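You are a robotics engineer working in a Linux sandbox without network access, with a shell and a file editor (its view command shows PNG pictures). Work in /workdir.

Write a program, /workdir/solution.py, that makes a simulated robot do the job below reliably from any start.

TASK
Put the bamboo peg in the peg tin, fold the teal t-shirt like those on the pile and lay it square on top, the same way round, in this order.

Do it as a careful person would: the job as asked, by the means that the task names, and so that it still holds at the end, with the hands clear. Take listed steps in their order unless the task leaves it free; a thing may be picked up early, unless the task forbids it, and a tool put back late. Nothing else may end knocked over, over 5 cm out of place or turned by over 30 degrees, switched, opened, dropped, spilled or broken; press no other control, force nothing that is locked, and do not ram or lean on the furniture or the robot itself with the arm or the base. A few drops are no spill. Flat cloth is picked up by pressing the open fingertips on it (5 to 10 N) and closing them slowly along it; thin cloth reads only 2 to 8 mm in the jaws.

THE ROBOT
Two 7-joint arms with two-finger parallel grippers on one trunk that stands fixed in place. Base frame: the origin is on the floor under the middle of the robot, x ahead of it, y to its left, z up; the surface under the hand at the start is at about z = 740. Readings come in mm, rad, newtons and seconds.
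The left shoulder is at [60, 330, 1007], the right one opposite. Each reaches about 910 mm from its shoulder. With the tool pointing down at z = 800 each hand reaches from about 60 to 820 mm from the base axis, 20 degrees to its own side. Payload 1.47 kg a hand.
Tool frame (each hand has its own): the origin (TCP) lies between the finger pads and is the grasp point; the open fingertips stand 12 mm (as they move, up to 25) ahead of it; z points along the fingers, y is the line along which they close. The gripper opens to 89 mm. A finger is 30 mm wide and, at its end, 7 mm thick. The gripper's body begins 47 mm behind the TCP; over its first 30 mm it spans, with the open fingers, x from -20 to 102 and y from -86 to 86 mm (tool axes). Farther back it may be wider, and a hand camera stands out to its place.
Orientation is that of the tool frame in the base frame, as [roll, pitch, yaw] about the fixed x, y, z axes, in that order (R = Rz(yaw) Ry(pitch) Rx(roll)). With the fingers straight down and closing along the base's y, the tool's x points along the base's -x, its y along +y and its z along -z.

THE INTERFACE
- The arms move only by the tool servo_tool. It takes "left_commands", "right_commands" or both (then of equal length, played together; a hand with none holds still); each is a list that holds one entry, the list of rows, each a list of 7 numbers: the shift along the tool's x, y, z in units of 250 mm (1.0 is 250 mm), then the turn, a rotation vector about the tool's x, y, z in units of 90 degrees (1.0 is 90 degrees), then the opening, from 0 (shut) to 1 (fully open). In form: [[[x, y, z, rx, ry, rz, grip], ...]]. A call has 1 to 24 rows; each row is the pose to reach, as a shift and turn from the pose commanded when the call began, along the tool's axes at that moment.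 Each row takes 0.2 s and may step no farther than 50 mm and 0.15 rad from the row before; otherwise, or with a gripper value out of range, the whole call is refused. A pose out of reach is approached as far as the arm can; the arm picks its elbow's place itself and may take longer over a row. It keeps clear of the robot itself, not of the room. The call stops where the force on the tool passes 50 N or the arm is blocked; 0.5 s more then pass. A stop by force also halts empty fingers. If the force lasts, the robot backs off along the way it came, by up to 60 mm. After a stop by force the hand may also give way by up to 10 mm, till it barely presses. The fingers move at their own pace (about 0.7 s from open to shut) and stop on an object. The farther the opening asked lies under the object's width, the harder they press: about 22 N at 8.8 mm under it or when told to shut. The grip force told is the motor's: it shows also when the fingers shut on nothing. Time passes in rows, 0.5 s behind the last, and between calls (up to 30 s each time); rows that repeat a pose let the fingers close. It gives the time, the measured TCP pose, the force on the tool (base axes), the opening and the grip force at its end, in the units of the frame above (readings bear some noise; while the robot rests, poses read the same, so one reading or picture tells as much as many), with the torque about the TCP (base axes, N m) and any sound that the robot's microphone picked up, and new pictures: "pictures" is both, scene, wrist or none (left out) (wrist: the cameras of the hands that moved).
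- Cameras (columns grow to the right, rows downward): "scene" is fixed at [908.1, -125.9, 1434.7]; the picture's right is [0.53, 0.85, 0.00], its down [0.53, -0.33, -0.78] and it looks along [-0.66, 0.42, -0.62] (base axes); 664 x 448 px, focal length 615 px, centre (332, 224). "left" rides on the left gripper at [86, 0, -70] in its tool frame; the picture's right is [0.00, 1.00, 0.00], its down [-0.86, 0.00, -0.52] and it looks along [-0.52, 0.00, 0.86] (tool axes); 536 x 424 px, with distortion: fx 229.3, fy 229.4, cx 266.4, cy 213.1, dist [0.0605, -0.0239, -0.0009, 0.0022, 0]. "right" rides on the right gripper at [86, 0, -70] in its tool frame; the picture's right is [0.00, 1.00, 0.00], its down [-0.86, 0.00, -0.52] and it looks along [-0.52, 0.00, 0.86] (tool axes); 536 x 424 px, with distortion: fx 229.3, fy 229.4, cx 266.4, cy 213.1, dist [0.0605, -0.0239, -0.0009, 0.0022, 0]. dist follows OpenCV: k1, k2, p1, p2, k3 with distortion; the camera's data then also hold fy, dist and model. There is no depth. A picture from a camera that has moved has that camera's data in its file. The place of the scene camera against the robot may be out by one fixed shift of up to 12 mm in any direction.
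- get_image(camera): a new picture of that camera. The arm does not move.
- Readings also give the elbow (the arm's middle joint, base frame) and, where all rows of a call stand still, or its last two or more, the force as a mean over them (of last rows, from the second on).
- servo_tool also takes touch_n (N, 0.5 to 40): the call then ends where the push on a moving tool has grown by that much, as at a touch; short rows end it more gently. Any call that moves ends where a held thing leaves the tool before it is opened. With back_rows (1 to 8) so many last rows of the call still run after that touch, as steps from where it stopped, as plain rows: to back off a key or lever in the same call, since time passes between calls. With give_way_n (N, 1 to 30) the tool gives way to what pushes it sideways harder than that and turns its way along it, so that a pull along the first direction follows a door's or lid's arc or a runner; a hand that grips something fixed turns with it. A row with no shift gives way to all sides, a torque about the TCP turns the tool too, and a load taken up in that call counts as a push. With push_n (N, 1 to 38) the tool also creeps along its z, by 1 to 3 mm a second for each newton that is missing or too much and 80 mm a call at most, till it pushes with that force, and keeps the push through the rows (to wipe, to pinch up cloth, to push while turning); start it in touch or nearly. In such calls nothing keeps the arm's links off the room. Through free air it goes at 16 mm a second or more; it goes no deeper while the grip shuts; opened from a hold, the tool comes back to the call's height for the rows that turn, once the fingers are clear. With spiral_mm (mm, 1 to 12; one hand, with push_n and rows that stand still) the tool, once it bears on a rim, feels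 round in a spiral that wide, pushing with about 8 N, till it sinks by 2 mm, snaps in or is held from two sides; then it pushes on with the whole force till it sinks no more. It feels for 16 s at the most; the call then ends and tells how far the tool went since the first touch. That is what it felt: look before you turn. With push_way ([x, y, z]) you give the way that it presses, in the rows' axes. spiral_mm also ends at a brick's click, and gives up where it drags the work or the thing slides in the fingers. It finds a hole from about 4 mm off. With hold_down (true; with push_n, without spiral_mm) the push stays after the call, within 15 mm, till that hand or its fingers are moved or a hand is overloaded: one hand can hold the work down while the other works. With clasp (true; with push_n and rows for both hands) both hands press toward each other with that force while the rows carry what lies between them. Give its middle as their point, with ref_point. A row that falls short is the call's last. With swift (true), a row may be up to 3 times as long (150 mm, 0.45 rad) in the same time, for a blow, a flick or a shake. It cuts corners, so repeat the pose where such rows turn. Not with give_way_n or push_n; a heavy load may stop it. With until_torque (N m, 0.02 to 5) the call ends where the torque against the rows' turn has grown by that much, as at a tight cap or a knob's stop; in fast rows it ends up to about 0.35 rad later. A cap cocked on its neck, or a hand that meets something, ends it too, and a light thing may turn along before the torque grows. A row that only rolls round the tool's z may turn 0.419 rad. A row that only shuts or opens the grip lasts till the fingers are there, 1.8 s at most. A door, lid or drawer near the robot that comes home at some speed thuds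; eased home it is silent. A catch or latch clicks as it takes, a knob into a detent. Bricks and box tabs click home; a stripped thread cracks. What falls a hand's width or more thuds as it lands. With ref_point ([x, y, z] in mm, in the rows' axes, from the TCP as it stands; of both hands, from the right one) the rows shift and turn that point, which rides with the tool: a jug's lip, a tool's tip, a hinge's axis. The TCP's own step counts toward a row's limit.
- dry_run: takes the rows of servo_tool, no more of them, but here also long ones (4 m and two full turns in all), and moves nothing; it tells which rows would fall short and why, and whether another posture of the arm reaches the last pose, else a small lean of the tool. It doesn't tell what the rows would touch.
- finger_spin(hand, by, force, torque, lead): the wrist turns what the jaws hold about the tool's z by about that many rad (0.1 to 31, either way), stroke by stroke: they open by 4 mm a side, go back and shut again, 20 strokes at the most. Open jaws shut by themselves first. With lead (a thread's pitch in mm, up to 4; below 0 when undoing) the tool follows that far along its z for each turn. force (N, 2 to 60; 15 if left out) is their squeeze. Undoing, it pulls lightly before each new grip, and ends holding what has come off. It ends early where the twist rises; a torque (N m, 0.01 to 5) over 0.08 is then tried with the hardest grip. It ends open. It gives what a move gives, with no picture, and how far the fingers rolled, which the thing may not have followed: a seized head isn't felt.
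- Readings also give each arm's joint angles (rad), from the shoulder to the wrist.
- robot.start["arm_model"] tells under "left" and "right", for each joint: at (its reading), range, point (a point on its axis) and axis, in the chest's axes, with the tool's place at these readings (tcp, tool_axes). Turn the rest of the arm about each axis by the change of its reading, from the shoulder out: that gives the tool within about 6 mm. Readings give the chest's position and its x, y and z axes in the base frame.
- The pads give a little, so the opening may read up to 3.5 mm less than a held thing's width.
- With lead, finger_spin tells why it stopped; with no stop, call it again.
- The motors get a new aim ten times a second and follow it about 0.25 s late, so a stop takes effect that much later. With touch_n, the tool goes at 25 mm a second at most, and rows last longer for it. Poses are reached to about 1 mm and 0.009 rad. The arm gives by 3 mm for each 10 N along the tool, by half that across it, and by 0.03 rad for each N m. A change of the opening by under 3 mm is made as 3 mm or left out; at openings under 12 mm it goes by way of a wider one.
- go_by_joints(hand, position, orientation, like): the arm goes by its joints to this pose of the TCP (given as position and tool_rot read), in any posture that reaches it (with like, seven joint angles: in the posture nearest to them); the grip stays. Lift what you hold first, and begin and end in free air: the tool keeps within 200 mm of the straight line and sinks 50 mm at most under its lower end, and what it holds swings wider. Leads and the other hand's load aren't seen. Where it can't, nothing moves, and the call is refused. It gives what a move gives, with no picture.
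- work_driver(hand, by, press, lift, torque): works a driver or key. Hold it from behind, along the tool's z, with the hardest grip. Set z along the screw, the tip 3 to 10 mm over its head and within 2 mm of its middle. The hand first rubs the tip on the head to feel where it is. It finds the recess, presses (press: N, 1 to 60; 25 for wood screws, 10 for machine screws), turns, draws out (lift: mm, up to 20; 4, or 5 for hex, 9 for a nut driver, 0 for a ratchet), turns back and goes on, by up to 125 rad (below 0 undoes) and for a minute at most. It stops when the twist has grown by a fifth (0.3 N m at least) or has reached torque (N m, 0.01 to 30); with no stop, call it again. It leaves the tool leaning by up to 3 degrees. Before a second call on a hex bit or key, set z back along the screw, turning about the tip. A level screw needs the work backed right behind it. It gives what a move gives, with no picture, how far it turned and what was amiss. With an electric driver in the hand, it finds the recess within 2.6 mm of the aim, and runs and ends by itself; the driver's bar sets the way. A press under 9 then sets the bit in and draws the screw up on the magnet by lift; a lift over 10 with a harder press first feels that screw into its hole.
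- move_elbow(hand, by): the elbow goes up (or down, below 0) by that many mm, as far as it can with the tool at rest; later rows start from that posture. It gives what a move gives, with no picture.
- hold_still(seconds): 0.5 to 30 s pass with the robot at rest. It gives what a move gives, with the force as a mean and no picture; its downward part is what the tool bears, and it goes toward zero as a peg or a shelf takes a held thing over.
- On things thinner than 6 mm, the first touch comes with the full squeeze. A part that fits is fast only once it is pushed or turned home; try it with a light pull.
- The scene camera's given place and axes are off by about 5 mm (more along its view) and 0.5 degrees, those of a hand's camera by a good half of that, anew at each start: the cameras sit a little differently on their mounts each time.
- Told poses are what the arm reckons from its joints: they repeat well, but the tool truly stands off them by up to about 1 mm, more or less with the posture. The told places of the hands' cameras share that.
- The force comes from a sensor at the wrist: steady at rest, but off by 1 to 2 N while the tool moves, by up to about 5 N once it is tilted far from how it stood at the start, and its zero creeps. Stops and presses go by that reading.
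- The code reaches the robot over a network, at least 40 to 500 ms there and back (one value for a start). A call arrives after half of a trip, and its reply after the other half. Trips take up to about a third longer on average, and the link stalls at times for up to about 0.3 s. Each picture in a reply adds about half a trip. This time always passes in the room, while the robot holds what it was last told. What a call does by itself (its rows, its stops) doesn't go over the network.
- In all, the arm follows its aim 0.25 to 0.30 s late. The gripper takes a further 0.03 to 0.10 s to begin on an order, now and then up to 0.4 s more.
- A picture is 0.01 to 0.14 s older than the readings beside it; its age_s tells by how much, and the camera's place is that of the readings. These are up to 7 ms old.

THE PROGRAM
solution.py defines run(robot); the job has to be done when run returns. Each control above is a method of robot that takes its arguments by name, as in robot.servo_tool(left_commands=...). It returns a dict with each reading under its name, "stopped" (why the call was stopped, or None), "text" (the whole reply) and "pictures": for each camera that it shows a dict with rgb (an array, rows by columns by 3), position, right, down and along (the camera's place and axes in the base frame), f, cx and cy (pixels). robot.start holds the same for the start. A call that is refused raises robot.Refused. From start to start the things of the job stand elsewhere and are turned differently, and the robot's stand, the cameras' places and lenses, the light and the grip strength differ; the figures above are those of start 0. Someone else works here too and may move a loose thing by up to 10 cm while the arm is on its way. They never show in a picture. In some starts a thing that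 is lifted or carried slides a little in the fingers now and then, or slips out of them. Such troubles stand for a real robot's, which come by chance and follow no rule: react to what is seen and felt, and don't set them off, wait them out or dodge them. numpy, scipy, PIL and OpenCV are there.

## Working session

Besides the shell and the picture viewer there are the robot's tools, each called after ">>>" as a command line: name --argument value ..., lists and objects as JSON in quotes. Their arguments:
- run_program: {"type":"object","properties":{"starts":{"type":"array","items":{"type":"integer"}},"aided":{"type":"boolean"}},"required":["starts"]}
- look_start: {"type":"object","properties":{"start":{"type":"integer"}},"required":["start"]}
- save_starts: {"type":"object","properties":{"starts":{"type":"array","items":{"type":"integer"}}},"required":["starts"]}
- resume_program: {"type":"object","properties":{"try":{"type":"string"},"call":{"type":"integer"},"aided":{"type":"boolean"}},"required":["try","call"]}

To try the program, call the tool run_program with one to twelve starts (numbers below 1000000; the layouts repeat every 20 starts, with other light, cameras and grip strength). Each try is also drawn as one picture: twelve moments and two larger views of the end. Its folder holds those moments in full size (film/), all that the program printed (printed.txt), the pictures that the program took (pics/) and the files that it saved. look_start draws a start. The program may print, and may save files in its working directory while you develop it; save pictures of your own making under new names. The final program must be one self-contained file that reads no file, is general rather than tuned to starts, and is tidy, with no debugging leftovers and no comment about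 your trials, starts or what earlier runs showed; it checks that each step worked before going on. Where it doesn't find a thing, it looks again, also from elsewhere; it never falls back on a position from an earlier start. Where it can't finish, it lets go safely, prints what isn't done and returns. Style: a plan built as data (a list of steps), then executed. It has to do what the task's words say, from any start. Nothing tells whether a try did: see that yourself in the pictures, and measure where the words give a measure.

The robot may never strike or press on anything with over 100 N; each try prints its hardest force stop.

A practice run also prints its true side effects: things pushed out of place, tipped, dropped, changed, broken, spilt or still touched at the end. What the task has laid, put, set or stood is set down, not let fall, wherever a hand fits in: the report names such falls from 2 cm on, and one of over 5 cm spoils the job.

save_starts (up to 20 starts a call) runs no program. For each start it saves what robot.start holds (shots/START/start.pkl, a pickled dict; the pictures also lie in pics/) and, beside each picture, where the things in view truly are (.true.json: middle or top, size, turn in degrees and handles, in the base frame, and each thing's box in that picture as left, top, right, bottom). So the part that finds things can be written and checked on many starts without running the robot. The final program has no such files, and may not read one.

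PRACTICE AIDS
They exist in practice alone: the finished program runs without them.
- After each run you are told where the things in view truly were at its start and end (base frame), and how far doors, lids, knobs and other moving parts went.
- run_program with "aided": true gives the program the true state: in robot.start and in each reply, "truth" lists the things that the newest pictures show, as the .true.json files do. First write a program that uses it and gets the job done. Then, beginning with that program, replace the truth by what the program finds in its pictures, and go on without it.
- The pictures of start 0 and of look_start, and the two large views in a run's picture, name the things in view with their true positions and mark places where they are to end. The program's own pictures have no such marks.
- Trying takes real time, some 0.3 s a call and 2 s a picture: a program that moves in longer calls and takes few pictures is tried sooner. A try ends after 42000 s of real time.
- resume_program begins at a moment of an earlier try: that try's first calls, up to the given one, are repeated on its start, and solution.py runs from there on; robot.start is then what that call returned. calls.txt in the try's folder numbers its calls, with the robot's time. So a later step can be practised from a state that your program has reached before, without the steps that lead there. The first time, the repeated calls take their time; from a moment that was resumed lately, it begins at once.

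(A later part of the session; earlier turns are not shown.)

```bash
    return next((n for n in names if n in acts or n=='let_go'),'x'),next((n for n in names if n in('pinch','release','look','carry')),'move')
def _keep(o,tag):
    pickle.dump(o,open(f'obs_{_N[1]:03d}_{tag}.pkl','wb')); _N[1]+=1
    for t in o.get('truth') or []:
        _TRUE[t['name']]=t
        if 'own_corners' in t: log('      obs',_N[1]-1,tag,np.array(t['own_corners']+[t['neck']]).astype(int).tolist(),t['lies_open'],t['top_z'])
class Spy:
    def __init__(s,r): s.r=r; s.start=r.start; s.Refused=r.Refused; s.last=r.start
    def say(s,o,what):
        _N[0]+=1; s.last=o; step,kind=_step()
        log(f"{_N[0]} [{step}.{what or kind}] t={o['time']:.0f} wall={time.time()-_T0:.0f}",*[f"{h[0]}:{np.round(o[h+'_position']).astype(int).tolist()} F{o[h+'_force']} w{o[h+'_grip_width']} j{np.array(o[h+'_joint angles'])[[2,3,6]]}" for h in HANDS],'STOP '+o['stopped'][:90] if o['stopped'] else '')
        for l in o['text'].split('\n'):
            if 'reach' in l or 'sound' in l or 'heard' in l: log('    !!',l[:200])
        return o
    def servo_tool(s,**k):
        step,kind=_step(); cloth=step not in('put_peg_in_tin','find_things','lift_by_loose_end')
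        n=max(len(v[0]) for a,v in k.items() if a.endswith('commands'))
        if FILM and cloth and (kind=='carry' or (kind=='pinch' and k.get('right_commands',[[[1]]])[0][-1][-1]==0)): k['pictures']='both'
        o=s.say(s.r.servo_tool(**k),'')
        if 'pictures' in k: _keep(o,step+'.'+kind)
        return o
    def go_by_joints(s,**k): return s.say(s.r.go_by_joints(**k),'joints')
    def get_image(s,camera):
        o=s.r.get_image(camera=camera); _N[0]+=1; _keep({**s.last,**o},_step()[0]+'.'+camera); return o
def _spy(name):
    f=globals()[name]
    def g(*a,**k):
        r=f(*a,**k); log('     ',name,r); return r
    globals()[name]=g
for _n in('find_tin','find_pile','find_peg','fit_shirt','find_hanging_corner'): _spy(_n)
_se=side_edges
def side_edges(st,rows):
    r=_se(st,rows)
    if len(rows)>5: log('      edges s',st[:,0].min().round(),st[:,0].max().round(),'right',r[0][::3].astype(int),'left',r[1][::3].astype(int))
    return r
_fs=Job.free_spot
def _free(s,shape,*a):
    r=_fs(s,shape,*a); p=place(r,dense(shape,12.)); log('      spot',r,'tin',gap(s.tin,TIN,p).min().round(),'board',gap(s.pile,BOARD,p).min().round()); return r
Job.free_spot=_free
_run=run; FILM=True
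def print(*a,**k):
    import builtins
    if 'file' not in k: log('PRINT',*a)
    builtins.print(*a,**k)
_lg=Job.let_go
def _let(s):
    if sys.exc_info()[0] is Setback and _N[0]>GIVE_UP_AFTER: globals()['MOST_SETBACKS']=0
    _lg(s)
Job.let_go=_let; GIVE_UP_AFTER=0
def extra(job): pass
def run(robot):
    spy=Spy(robot); init=Job.__init__
    def keep(s,r): init(s,r); _J[0]=s
    Job.__init__=keep
    try: _run(spy); extra(_J[0])
    except Exception: log(traceback.format_exc())
E
cat > src/v009.py <<'E'
GIVE_UP_AFTER=32
A,B_,C=np.array([78.,174.]),np.array([72.,163.]),np.array([90.,186.]); ONE={'right':0}; TWO={'left':55,'right':-55}
VAR={ # shoulder grip, hem drop, stretch, nip, bite, hands
300:(A,756,0,.6,38,TWO),316:(A,800,1,.6,38,TWO),320:(B_,800,0,.6,38,ONE),305:(A,800,1,.6,38,ONE),309:(C,756,1,.75,50,ONE),301:(A,800,0,.5,30,ONE),
304:(A,800,0,.6,38,ONE),319:(B_,756,1,.75,50,ONE),313:(C,800,0,.6,38,ONE),310:(A,756,1,.9,62,ONE),315:(B_,800,1,.5,30,ONE),317:(A,800,0,.75,50,ONE)}
SHOULDER_GRIP,HEM_DROP,STRETCH,PACKET_NIP,PACKET_BITE,PACKET_HANDS=VAR.get(START,VAR[305]); log(VAR.get(START))
def extra(job):
    p=job.pile; a=job.arms
    a.move({'left':[pose(place(p,(0,340)),930,-90,(0,-60),1)]}); a.picture('left')
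E
cat src/a_base.py src/b_steps.py src/z_dev.py src/v009.py > solution.py; python3 -c "import ast;ast.parse(open('/workdir/solution.py').read())"; wc solution.py
```

```text
 1088  6320 51288 solution.py
```

```bash
cd /workdir; ls; wc -l src/*.py; cat src/a_base.py
```

```text
dev
lst.py
mont.py
pics
runs
shots
solution.py
src
start0
v
  601 src/a_base.py
  410 src/b_steps.py
    9 src/v009.py
   68 src/z_dev.py
 1088 total
"""Put the peg in its tin, then open out the teal t-shirt, fold it and lay it on the pile.

Lengths are in mm and angles in degrees. A spot is (x, y, angle) on the table; a point in a
spot's own axes is (s, t), with s along its angle and t to the left of that. The shirt's spot
lies at the top of its collar and points to the hem. A pose of a hand is (x, y, z, yaw,
lean x, lean y, opening): where the shut fingertips are, and how far they point off the vertical.
"""
import itertools
from collections import namedtuple

import cv2
import numpy as np
from scipy import ndimage, optimize
from scipy.spatial.transform import Rotation

TABLE = 740.0
PEG, TIN, PILE, BOARD = (80, 17, 16), (124, 89, 40), (224, 182, 20), (260, 210, 9)
PILE_TOP = TABLE + 51
PACKET_LENGTH, PACKET_WIDTH = 226.0, 186.0

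SEAM, HEM, CUFF = 163.0, 428.0, np.array([110.0, 253.0])
HALF_SHIRT = np.array([(13, 0), (10, 30), (0, 52), (9, 64), (28, 110), (56, 165), CUFF,
                       (200, 207), (183, SEAM), (HEM, SEAM), (HEM, 0)])
SHIRT = np.vstack([HALF_SHIRT, HALF_SHIRT[-2:0:-1] * [1, -1]])
# The shirt laid down by a cuff and the opposite hem corner, from the middle of that diagonal.
DIAGONAL = np.array([(-45, -280), (70, -280), (175, -230), (235, -135), (270, 85), (180, 115),
                     (150, 85), (-35, 250), (-50, 100)])

HANDS = ("left", "right")
SIDE = {"left": 1, "right": -1}
SHOULDER = {hand: np.array([60.0, 330.0 * SIDE[hand], 1007.0]) for hand in HANDS}
TIP, WRIST, FULL_OPENING = 24.5, 235.0, 89.0
FINGERS_DOWN = np.diag([-1.0, 1.0, -1.0])
CLEAR_ROWS = 238  # the fingers show below this row of a hand's picture

CELL, CORNER = 2.0, np.array([150.0, -700.0])
GRID = np.dstack(np.meshgrid(np.arange(CORNER[0], 900, CELL), np.arange(CORNER[1], 640, CELL),
                             indexing="ij"))


class Setback(Exception):
    """A step has not worked."""


class Missed(Setback):
    """A grip came up empty, with nothing else disturbed."""


# ---------------------------------------------------------------- plane geometry

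def unit(degrees):
    return np.array([np.cos(np.radians(degrees)), np.sin(np.radians(degrees))])


def angle_of(v):
    return np.degrees(np.arctan2(v[1], v[0]))


def wrap(degrees, near=0.0, period=360.0):
    return near + (degrees - near + period / 2) % period - period / 2


def distance(a, b):
    return np.linalg.norm(np.subtract(a[:2], b[:2]))


def place(spot, st):
    st = np.asarray(st, float)
    return spot[:2] + st[..., :1] * unit(spot[2]) + st[..., 1:] * unit(spot[2] + 90)


def local(spot, xy):
    d = np.asarray(xy) - spot[:2]
    return np.stack([d @ unit(spot[2]), d @ unit(spot[2] + 90)], -1)


def rectangle(spot, size, grow=0.0):
    return place(spot, np.array([(1, 1), (1, -1), (-1, -1), (-1, 1)]) * (np.array(size[:2]) / 2 + grow))


def gap(spot, size, xy):
    """How far the points lie outside a rectangle (below zero: inside it)."""
    out = np.abs(local(spot, xy)) - np.array(size[:2]) / 2
    return np.linalg.norm(np.maximum(out, 0), axis=-1) + np.minimum(out.max(-1), 0)


def dense(polygon, step):
    loop = np.vstack([polygon, polygon[:1]])
    length = np.r_[0, np.cumsum(np.linalg.norm(np.diff(loop, axis=0), axis=1))]
    at = np.arange(0, length[-1], step)
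    return np.c_[np.interp(at, length, loop[:, 0]), np.interp(at, length, loop[:, 1])]


def beyond(crease, xy):
    """How far the points lie past a crease (direction of its normal, offset along that)."""
    return xy @ unit(crease[0]) - crease[1]


def folded(crease, xy):
    return xy - 2 * np.maximum(beyond(crease, xy), 0)[..., None] * unit(crease[0])


def farthest(points, direction):
    """Middle of the points that lie farthest in a direction."""
    reach = points @ direction
    return points[reach > reach.max() - 4].mean(0)


def simplex_search(cost, start, steps, **options):
    options["initial_simplex"] = np.vstack([start, start + np.diag(steps)])
    found = optimize.minimize(cost, start, method="Nelder-Mead", options=dict(xatol=0.3, **options))
    return found.fun, found.x


# ---------------------------------------------------------------- cameras and top views

def project(picture, points):
    d = np.asarray(points, float) - picture["position"]
    depth = d @ picture["along"]
    x, y = (d @ picture[axis] / np.maximum(depth, 1) for axis in ("right", "down"))
    k1, k2, p1, p2, k3 = picture["dist"]
    r2 = x * x + y * y
    scale = 1 + r2 * (k1 + r2 * (k2 + r2 * k3))
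    u = picture["f"] * (x * scale + 2 * p1 * x * y + p2 * (r2 + 2 * x * x)) + picture["cx"]
    v = picture["fy"] * (y * scale + p1 * (r2 + 2 * y * y) + 2 * p2 * x * y) + picture["cy"]
    ahead = (depth > 1) & (r2 < 3)
    return np.where(ahead, u, -1e4), np.where(ahead, v, -1e4)


def rays(picture, pixels):
    lens = np.array([[picture["f"], 0, picture["cx"]], [0, picture["fy"], picture["cy"]], [0, 0, 1]])
    flat = cv2.undistortPoints(np.asarray(pixels, float).reshape(-1, 1, 2), lens,
                               np.asarray(picture["dist"], float))[:, 0]
    d = flat[:, :1] * picture["right"] + flat[:, 1:] * picture["down"] + picture["along"]
    return d / np.linalg.norm(d, axis=1, keepdims=True)


def crossing(origins, directions):
    """The largest miss of some rays from the point nearest to them all, and that point."""
    across = [np.eye(3) - np.outer(d, d) for d in directions]
    point = np.linalg.lstsq(sum(across), sum(a @ o for a, o in zip(across, origins)), rcond=None)[0]
    return max(np.linalg.norm(a @ (point - o)) for a, o in zip(across, origins)), point


def from_above(picture, image, z):
    """An image of that picture laid on the grid at height z, and the cells that it shows."""
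    u, v = project(picture, np.dstack([GRID, np.full(GRID.shape[:2], z)]))
    shown = (u > 1) & (u < image.shape[1] - 2) & (v > 1) & (v < CLEAR_ROWS)
    return cv2.remap(image, u.astype("f4"), v.astype("f4"), cv2.INTER_LINEAR), shown


def mosaic(pictures, z):
    rgb, least = np.zeros(GRID.shape[:2] + (3,), np.float32), np.full(GRID.shape[:2], np.inf)
    for picture in pictures:
        top, shown = from_above(picture, picture["rgb"], z)
        slant = np.linalg.norm(GRID - picture["position"][:2], axis=-1)
        better = shown & (slant < least)
        rgb[better], least[better] = top[better], slant[better]
    return rgb, np.isfinite(least)


def colour_gains(picture):
    """Gains that give the table's wood one standard colour, whatever the camera's cast."""
    top, shown = from_above(picture, picture["rgb"], TABLE)
    colours = top[shown & (GRID[..., 0] > 250)].astype(float)
    return np.array([165, 117, 75]) / np.median(colours[colours[:, 0] > 1.1 * colours[:, 1]], axis=0)


def channels(rgb, blur):
    return np.moveaxis(cv2.GaussianBlur(rgb.astype(np.float32), (0, 0), blur), -1, 0)


def cells_in(polygon):
    corners = np.round((polygon - CORNER)[:, ::-1] / CELL * 8).astype(np.int32)
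    return cv2.fillPoly(np.zeros(GRID.shape[:2], np.uint8), [corners], 1, shift=3) > 0


def blobs(mask, least_area):
    labels, _ = ndimage.label(mask)
    areas = np.bincount(labels.ravel()) * CELL ** 2
    return [labels == i for i in np.nonzero(areas > least_area)[0] if i]


def borders(mask):
    found = cv2.findContours(mask.astype(np.uint8), cv2.RETR_EXTERNAL, cv2.CHAIN_APPROX_NONE)[0]
    return [ndimage.gaussian_filter1d(b[:, 0].astype(float), 1.1, axis=0, mode="wrap") for b in found]


def outline(mask):
    return max(borders(mask), key=len)[:, ::-1] * CELL + CORNER


# ---------------------------------------------------------------- finding things

def tealness(rgb):
    r, g, b = channels(rgb, 0.8)
    return (np.minimum(g, 1.2 * b) - r) / (r + g + b + 60)


def teal_mask(rgb):
    teal = tealness(rgb)
    labels, _ = ndimage.label(teal > 0.02)
    cores = np.unique(labels[ndimage.binary_erosion(teal > 0.10)])
    return np.isin(labels, cores[cores > 0]) & ndimage.binary_dilation(teal > 0.05, iterations=2)


def pale_mask(rgb, teal):
    r, _, b = np.moveaxis(rgb.astype(np.float32), -1, 0)
    return (b > 0.72 * r) & (r > 1.6 * np.median(r[teal])) & ~teal


def cloth_mask(rgb):
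    """Teal cloth together with the print on it."""
    teal = teal_mask(rgb)
    if not teal.any():
        return teal
    printed = pale_mask(rgb, teal) & ndimage.binary_closing(teal, iterations=10)
    return ndimage.binary_opening(ndimage.binary_fill_holes(teal | printed))


def print_on(rgb, cloth):
    """The points of the white print that show on this cloth in a top view."""
    return GRID[pale_mask(rgb, teal_mask(rgb)) & ndimage.binary_erosion(cloth, iterations=3)]


def yellow_mask(rgb):
    r, g, b = channels(rgb, 1.0) + 5
    tone = np.log(g / b) - 0.8 * np.log(r / g)
    wood = np.median(tone[(r > 1.1 * g) & (g > 35)])
    return ndimage.binary_opening((tone > wood + 0.3) & (r > 0.95 * g) & (g > 25))


def bounding_box(mask):
    middle, size, turn = cv2.minAreaRect(GRID[mask].astype(np.float32))
    return np.array([*middle, turn + 90 * (size[1] > size[0])])


def nearest_view(pictures, spot):
    return min(pictures, key=lambda p: distance(p["position"] + 300 * p["along"], spot))


def fit_box(picture, mask, spot, size, base=TABLE):
    """The share of a blob that an upright box misses where it covers it best, and that spot."""
    def filled(points, shift=0):
        blank = np.zeros((CLEAR_ROWS, mask.shape[1]), np.uint8)
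        return cv2.fillConvexPoly(blank, cv2.convexHull(points), 1, shift=shift) > 0

    def shadow(at):
        u, v = project(picture, [(*xy, z) for xy in rectangle(at, size) for z in (base, base + size[2])])
        return filled(np.round(np.c_[u, v] * 8).astype(np.int32), 3)

    labels, _ = ndimage.label(mask[:CLEAR_ROWS])
    under = labels[shadow(spot) & (labels > 0)]
    if not len(under):
        return 1.0, spot
    blob = filled(cv2.findNonZero((labels == np.bincount(under).argmax()).astype(np.uint8)))
    for step in (10, 3):
        miss, spot = simplex_search(lambda at: (shadow(at) ^ blob).sum() / blob.sum(), spot, [step] * 3, fatol=1e-3)
    return miss, spot


def best_fit(fits):
    miss, spot = min(fits, key=lambda fit: fit[0], default=(1.0, None))
    return np.array([*spot[:2], wrap(spot[2])]) if miss < 0.22 else None


def find_tin(pictures):
    fits = []
    for blob in blobs(yellow_mask(mosaic(pictures, TABLE + 25)[0]), 3000):
        spot = bounding_box(blob)
        picture = nearest_view(pictures, spot)
        fits += [fit_box(picture, yellow_mask(picture["rgb"]), spot + [0, 0, turn], TIN) for turn in (0, 90)]
    return best_fit(fits)


def find_pile(pictures):
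    """The spot of the pile's top shirt, pointing from its print to its collar."""
    rgb, fits = mosaic(pictures, PILE_TOP - 3)[0], []
    for blob in blobs(cloth_mask(rgb), 25000):
        spot, white = bounding_box(blob), print_on(rgb, blob)
        if len(white) * CELL ** 2 > 1000:
            spot[2] = max(spot[2] + 90 * np.arange(4), key=lambda a: unit(a) @ (spot[:2] - white.mean(0)))
            picture = nearest_view(pictures, spot)
            fits.append(fit_box(picture, cloth_mask(picture["rgb"]), spot, PILE, PILE_TOP - 25))
    return best_fit(fits)


def find_peg(pictures, z=TABLE + 12):
    """The spot of the bar of the peg's size that is darkest against all around it."""
    rgb, shown = mosaic(pictures, z)
    hidden = ~shown | (tealness(rgb) > 0.04) | (GRID[..., 0] < 195)
    light = np.where(hidden, 0, np.log(rgb[..., 0] + 12)).astype(np.float32)
    window = np.moveaxis(np.mgrid[-28:29, -28:29] * CELL, 0, -1)

    def mean(image, turn, middle, half_size):
        patch = (abs(local(np.array([0, 0, turn]), window) - middle) < half_size).all(-1).astype(np.float32)
        return cv2.filter2D(image, -1, patch / patch.sum())

    found = []
    for turn in range(0, 180, 10):
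        bar = np.max([mean(light, turn, (s, 0), (7, 6)) for s in (-30, -15, 15, 30)], axis=0)
        around = np.min([mean(light, turn, (s, t), (18, 3)) for s in (-20, 20) for t in (-18, 18)]
                        + [mean(light, turn, (s, 0), (3, 7)) for s in (-49, 49)], axis=0)
        contrast = np.where(mean(hidden.astype(np.float32), turn, (0, 0), (40, 8)) > 0.01, 0, around - bar)
        cell = np.unravel_index(contrast.argmax(), contrast.shape)
        found.append((contrast[cell], (around[cell] + bar[cell]) / 2, np.array([*GRID[cell], turn])))
    contrast, threshold, spot = max(found, key=lambda f: f[0])
    if contrast < 0.15:
        return None
    points = GRID[cells_in(rectangle(spot, PEG, 7)) & (light < threshold)]
    axis = np.linalg.eigh(np.cov(points.T))[1][:, 1]
    along = (points - points.mean(0)) @ axis
    return np.array([*(points.mean(0) + axis * (along.min() + along.max()) / 2), angle_of(axis)])


def find_shirt(pictures, pile, z=TABLE + 5):
    """Footprint of the loose shirt: the cells that every picture of them takes for cloth."""
    cloth, shown_once = ~cells_in(rectangle(pile, PILE, 14)), False
    for picture in pictures:
        top, shown = from_above(picture, cloth_mask(picture["rgb"][:CLEAR_ROWS + 4]).astype(np.float32), z)
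        cloth, shown_once = cloth & ((top > 0.5) | ~shown), shown_once | shown
    return max(blobs(ndimage.binary_opening(cloth & shown_once, iterations=2), 4000), key=np.sum, default=None)


def loose_ends(mask):
    """Tips of a footprint, each with the way into the cloth; the most prominent comes first."""
    edge, span = dense(outline(mask), 3.0), 12
    inward = ndimage.uniform_filter1d(edge, 2 * span + 1, axis=0, mode="wrap") - edge
    sharpness = np.linalg.norm(inward, axis=1)
    inward /= sharpness[:, None] + 1e-6
    convex = ndimage.map_coordinates(mask, ((edge + 8 * inward - CORNER) / CELL).T, order=0)
    peaks = sharpness == ndimage.maximum_filter1d(sharpness, span + 1, mode="wrap")
    offset = edge - GRID[mask].mean(0)
    merit = np.linalg.norm(offset, axis=1) + 4 * sharpness - 0.2 * offset[:, 1]
    return [(edge[i], inward[i]) for i in np.argsort(-merit) if convex[i] and peaks[i] and sharpness[i] > 5]


def hanging_tips(picture, top):
    """Rays to the downward tips of the cloth that hangs from a point, the lowest first."""
    r, g, b = channels(picture["rgb"][:CLEAR_ROWS + 12], 0.8)
    cloth = ndimage.binary_opening((g > r + 1) & (g > 0.92 * b) & (r < 140))
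    normal, tips = np.r_[top[:2] - picture["position"][:2], 0], []
    for border in borders(cloth):
        d = rays(picture, border)
        points = picture["position"] + d * (normal @ normal / (d @ normal))[:, None]
        z = points[:, 2]
        lowest = (z == ndimage.minimum_filter1d(z, 31, mode="wrap")) & (border[:, 1] < CLEAR_ROWS + 6)
        if len(border) > 40:
            tips += [(z[i], d[i]) for i in np.nonzero(lowest)[0]
                     if z[i] > top[2] - 560 and distance(points[i], top) < 190]
    return [d for _, d in sorted(tips, key=lambda tip: tip[0])[:5]]


def find_hanging_corner(pictures, top):
    """The lowest tip that all pictures agree on; of two about as low, the one nearer the robot."""
    origins = [picture["position"] for picture in pictures]
    matches = [crossing(origins, match) for match in itertools.product(*(hanging_tips(p, top) for p in pictures))]
    found = [(miss, tip) for miss, tip in matches if miss < 12 and distance(tip, top) < 170]
    return min(found, key=lambda f: f[1][2] + 0.3 * f[1][0] + 2 * f[0], default=(0, None))[1]


def fit_shirt(mask):
    """Fit the flat shirt, folded along one line, to a footprint: share missed, spot and crease."""
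    edge, pattern = outline(mask), dense(SHIRT, 6.0)
    middle = edge.mean(0)
    edge = edge - middle

    def drawn(polygons, cell, origin=-400.0):
        image = np.zeros((int(800 / cell),) * 2, np.uint8)
        for polygon in polygons:
            cv2.fillPoly(image, [np.round((polygon - origin) / cell * 16).astype(np.int32)], 1, shift=4)
        return image

    seen = {cell: drawn([edge], cell) for cell in (4.0, 2.0)}

    def miss(x, cell=4.0):
        points = place(x[:3], pattern)
        past, normal = beyond(x[3:], points)[:, None], unit(x[3])
        halves = [points - np.maximum(past, 0) * normal, points - (past + np.maximum(past, 0)) * normal]
        return cv2.countNonZero(drawn(halves, cell) ^ seen[cell]) / cv2.countNonZero(seen[cell])

    def seeds(start, end):
        """Best rough fits with the crease along one side of the footprint's hull."""
        turn = angle_of(end - start) + 90
        turn += 180 * (start @ unit(turn) < 0)
        crease = np.array([turn, start @ unit(turn) + 4])
        opened = drawn([edge, edge - 2 * beyond(crease, edge)[:, None] * unit(turn)], 8.0)
        opened, found = np.pad(opened.astype(np.float32), 25), []
        for heading in range(0, 360, 8):
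            shape = place(np.array([0, 0, heading]), SHIRT)
            low, (width, height) = shape.min(0), (np.ptp(shape, axis=0) / 8 + 2).astype(int)
            stencil = drawn([shape], 8.0, low)[:height, :width].astype(np.float32)
            cover = cv2.matchTemplate(opened, stencil, cv2.TM_CCORR)
            peaks = np.argwhere((cover == ndimage.maximum_filter(cover, 3)) & (cover >= 0.97 * cover.max()))
            found += [np.r_[8 * peak[::-1] - 600 - low, heading, crease] for peak in peaks[::1 + len(peaks) // 8]]
        return sorted(found, key=miss)[:5]

    def polished(starts, cell, step):
        steps = step * np.array([1, 1, 0.4, 0.3, 0.6])
        fits = [simplex_search(lambda x: miss(x, cell), x, steps, maxfev=200, fatol=1e-4) for x in starts]
        return sorted(fits, key=lambda fit: fit[0])

    hull = cv2.approxPolyDP(cv2.convexHull(edge.astype(np.float32)), 7, True)[:, 0].astype(float)
    sides = sorted(zip(hull, np.roll(hull, -1, 0)), key=lambda side: -distance(*side))[:3]
    rough = polished(sorted((x for side in sides for x in seeds(*side)), key=miss)[:10], 4.0, 12)
    share, x = polished([x for _, x in rough[:2]], 2.0, 5)[0]
    return share, x[:3] + [*middle, 0], x[3:] + [0, middle @ unit(x[3])]


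def side_edges(st, rows):
    """The right and left edges of a footprint, given in a spot's axes, at these values of s."""
    bands = [st[abs(st[:, 0] - s) < 5, 1] for s in rows]
    if not all(map(len, bands)):
        raise Setback("the shirt is not as long as it should be")
    return np.array([(band.min(), band.max()) for band in bands]).T


def aligned(spot, points, rows, t):
    """The spot moved onto the straight line through (rows, t), at the near end of the points."""
    slope, offset = np.polyfit(rows, t, 1)
    line = np.r_[place(spot, (0, offset)), spot[2] + np.degrees(np.arctan(slope))]
    return np.r_[place(line, (local(line, points)[:, 0].min(), 0)), line[2]]


# ---------------------------------------------------------------- moving the arms

def pose(xy, z, yaw, lean=(0, 0), opening=0.0):
    return np.array([*xy[:2], z, yaw, *lean, opening], float)


def changed(q, shift=(0, 0), rise=0.0, z=None, yaw=None, lean=None, opening=None):
    return pose(q[:2] + shift, (q[2] if z is None else z) + rise, q[3] if yaw is None else yaw,
                q[4:6] if lean is None else lean, q[6] if opening is None else opening)


def leaning(lean):
    return Rotation.from_rotvec([lean[1], -lean[0], 0], degrees=True).as_matrix()


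def tool_frame(q):
    axes = leaning(q[4:6]) @ Rotation.from_euler("z", q[3], degrees=True).as_matrix() @ FINGERS_DOWN
    return q[:3] - TIP * axes[:, 2], axes


def bearing(hand, xy):
    return angle_of(np.asarray(xy[:2]) - SHOULDER[hand][:2])


def easy_yaw(hand, xy, yaw, period=180.0):
    """Of the yaws that come to the same, the one that turns the last joint least."""
    return wrap(yaw, bearing(hand, xy) - 180, period)


def within_reach(hand, q):
    """The pose, leant as far as it takes to keep the wrist at a workable distance from the shoulder."""
    outward = unit(bearing(hand, q))
    for _ in range(60):
        reach = np.linalg.norm(q[:3] - WRIST * tool_frame(q)[1][:, 2] - SHOULDER[hand])
        if 280 <= reach <= 688:
            break
        q = changed(q, lean=q[4:6] + outward * np.sign(reach - 500))
    return q


def tip_shortfall(opening):
    """How much less far the fingertips reach at this opening than when they are shut."""
    return TIP - np.interp(opening * FULL_OPENING, [0, 22, 44, 67, 89], [24.5, 25.3, 23.7, 19.5, 12.2])


class Arms:
    """Both arms, moved along lists of poses, and their cameras."""

    def __init__(self, robot):
        self.robot, self.gains = robot, {}
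        self.pose = {hand: pose((0, 0), 0, -180, opening=1.0) for hand in HANDS}
        self.read(robot.start)

    def read(self, reply):
        self.reply = reply
        for hand, last in self.pose.items():
            tcp, axes = self.tool(hand)
            fingers = axes[:, 2]
            lean = unit(angle_of(fingers)) * np.degrees(np.arccos(np.clip(-fingers[2], -1, 1)))
            yaw = wrap(angle_of((leaning(lean).T @ axes @ FINGERS_DOWN)[:, 0]), last[3])
            tips = tcp + TIP * fingers
            self.pose[hand] = pose(tips, tips[2], yaw, lean, last[6])

    def tool(self, hand):
        return (np.array(self.reply[hand + "_position"], float),
                Rotation.from_euler("xyz", self.reply[hand + "_tool_rot"]).as_matrix())

    def width(self, hand):
        return self.reply[hand + "_grip_width"]

    def holds(self, hand):
        return self.pose[hand][6] == 0 and self.width(hand) > 0.8

    def picture(self, hand):
        picture = self.robot.get_image(camera=hand)["pictures"][hand]
        if hand not in self.gains:
            self.gains[hand] = colour_gains(picture)
        return {**picture, "rgb": (picture["rgb"] * self.gains[hand]).clip(0, 255).astype(np.uint8)}

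    def rows_to(self, goals, step):
        """Steps from where the hands are through the goals, each short enough for one row."""
        def short(a, b):
            (p, axes), (p2, axes2) = tool_frame(a), tool_frame(b)
            return (np.linalg.norm(p2 - p) <= step and abs(b - a)[3:6].max() < 12
                    and np.trace(axes.T @ axes2) > 1 + 2 * unit(8)[0])

        rows, at = [], self.pose
        for goal in goals:
            for count in itertools.count(1):
                lines = {hand: np.linspace(at[hand], goal[hand], count + 1) for hand in goal}
                if all(short(a, b) for line in lines.values() for a, b in zip(line, line[1:])):
                    break
            rows += [{hand: changed(lines[hand][i + 1], opening=goal[hand][6]) for hand in goal} for i in range(count)]
            at = goal
        return rows

    def play(self, rows, options):
        for hand in rows[0]:
            tcp, axes = self.tool(hand)
            commands = []
            for row in rows:
                p, turned = tool_frame(row[hand])
                turn = Rotation.from_matrix(axes.T @ turned).as_rotvec(degrees=True)
                commands.append(np.r_[axes.T @ (p - tcp) / 250, turn / 90, row[hand][6]].tolist())
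            options = {**options, hand + "_commands": [commands]}
        reply = self.robot.servo_tool(**options)
        self.pose.update(rows[-1])
        self.read(reply)

    def move(self, ways, step=48.0, **options):
        """Take the hands together through their lists of poses; False if a touch has ended that."""
        ways = {hand: [within_reach(hand, q) for q in way] for hand, way in ways.items()}
        goals = [{hand: way[min(i, len(way) - 1)] for hand, way in ways.items()}
                 for i in range(max(map(len, ways.values())))]
        for _ in range(8):
            rows = self.rows_to(goals, step)
            self.play(rows[:24], options)
            goals = rows[24:]
            if self.reply["stopped"] and "touch_n" not in options:
                raise Setback(self.reply["stopped"])
            if self.reply["stopped"] or not goals:
                return not self.reply["stopped"]
        raise Setback("an arm cannot get there")

    def by_joints(self, hand, q):
        """Go to a pose in free air so as to arrive with the elbow up."""
        tcp, axes = tool_frame(q)
        towards = bearing(hand, q)
        like = np.radians([-SIDE[hand] * towards, 5, 0, 100, 0, 75, SIDE[hand] * (q[3] + 180 - towards)])
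        reply = self.robot.go_by_joints(hand=hand, position=tcp.tolist(), like=like.tolist(),
                                        orientation=Rotation.from_matrix(axes).as_euler("xyz").tolist())
        self.pose[hand] = changed(q, opening=self.pose[hand][6])
        self.read(reply)

    def look(self, places, z=1190.0):
        """Pictures of the table from hands that are held over these places."""
        goals = {hand: within_reach(hand, pose(xy, z, -180, opening=float(not self.holds(hand))))
                 for hand, xy in places.items()}
        try:
            self.move({hand: [changed(self.pose[hand], z=max(self.pose[hand][2], 860)), q] for hand, q in goals.items()})
        except Setback:
            pass
        for hand, q in goals.items():
            if np.linalg.norm((self.pose[hand] - q)[:4]) > 20 or abs(self.reply[hand + "_joint angles"][2]) > 0.8:
                self.by_joints(hand, q)
        return [self.picture(hand) for hand in places]

    def pinch(self, grips):
        """Press the open fingertips on cloth and close them along it.

        For each hand: its open pose at the table, and the way to the finger that is to stay put.
        """
        self.move({hand: [changed(self.pose[hand], z=max(self.pose[hand][2], 860), opening=q[6]), changed(q, z=860)]
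                   for hand, (q, _) in grips.items()})
        ways = {}
        for hand, (q, anchor) in grips.items():
            travel = np.asarray(anchor, float) * q[6] * 42
            ways[hand] = [changed(q, rise=rise) for rise in (70, 45, 20, 8)] + [changed(q, rise=-tip_shortfall(q[6]))] * 2
            ways[hand] += [changed(q, travel * (1 - left), -tip_shortfall(q[6] * left), opening=q[6] * max(left - 0.25, 0))
                           for left in (1, 0.75, 0.5, 0.25, 0, 0)]
        self.move(ways)
        if not all(map(self.holds, grips)):
            raise Missed("the fingers have shut on nothing")

    def carry(self, ways, step=48.0):
        """Move hands that hold something, and make sure that they still do."""
        self.move(ways, step)
        if not all(map(self.holds, ways)):
            raise Setback("it has slipped from the fingers")

    def release(self, sweeps, opening=0.4):
        """Open the fingers while they sweep aside, which lays the held edge flat, and rise."""
        self.move({hand: [changed(self.pose[hand], np.multiply(sweep, share), rise, opening=opening)
                          for share, rise in ((0.15, 0), (0.3, 0), (0.6, 1), (0.9, 8), (1, 40), (1, 80))]
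                   for hand, sweep in sweeps.items()})
```

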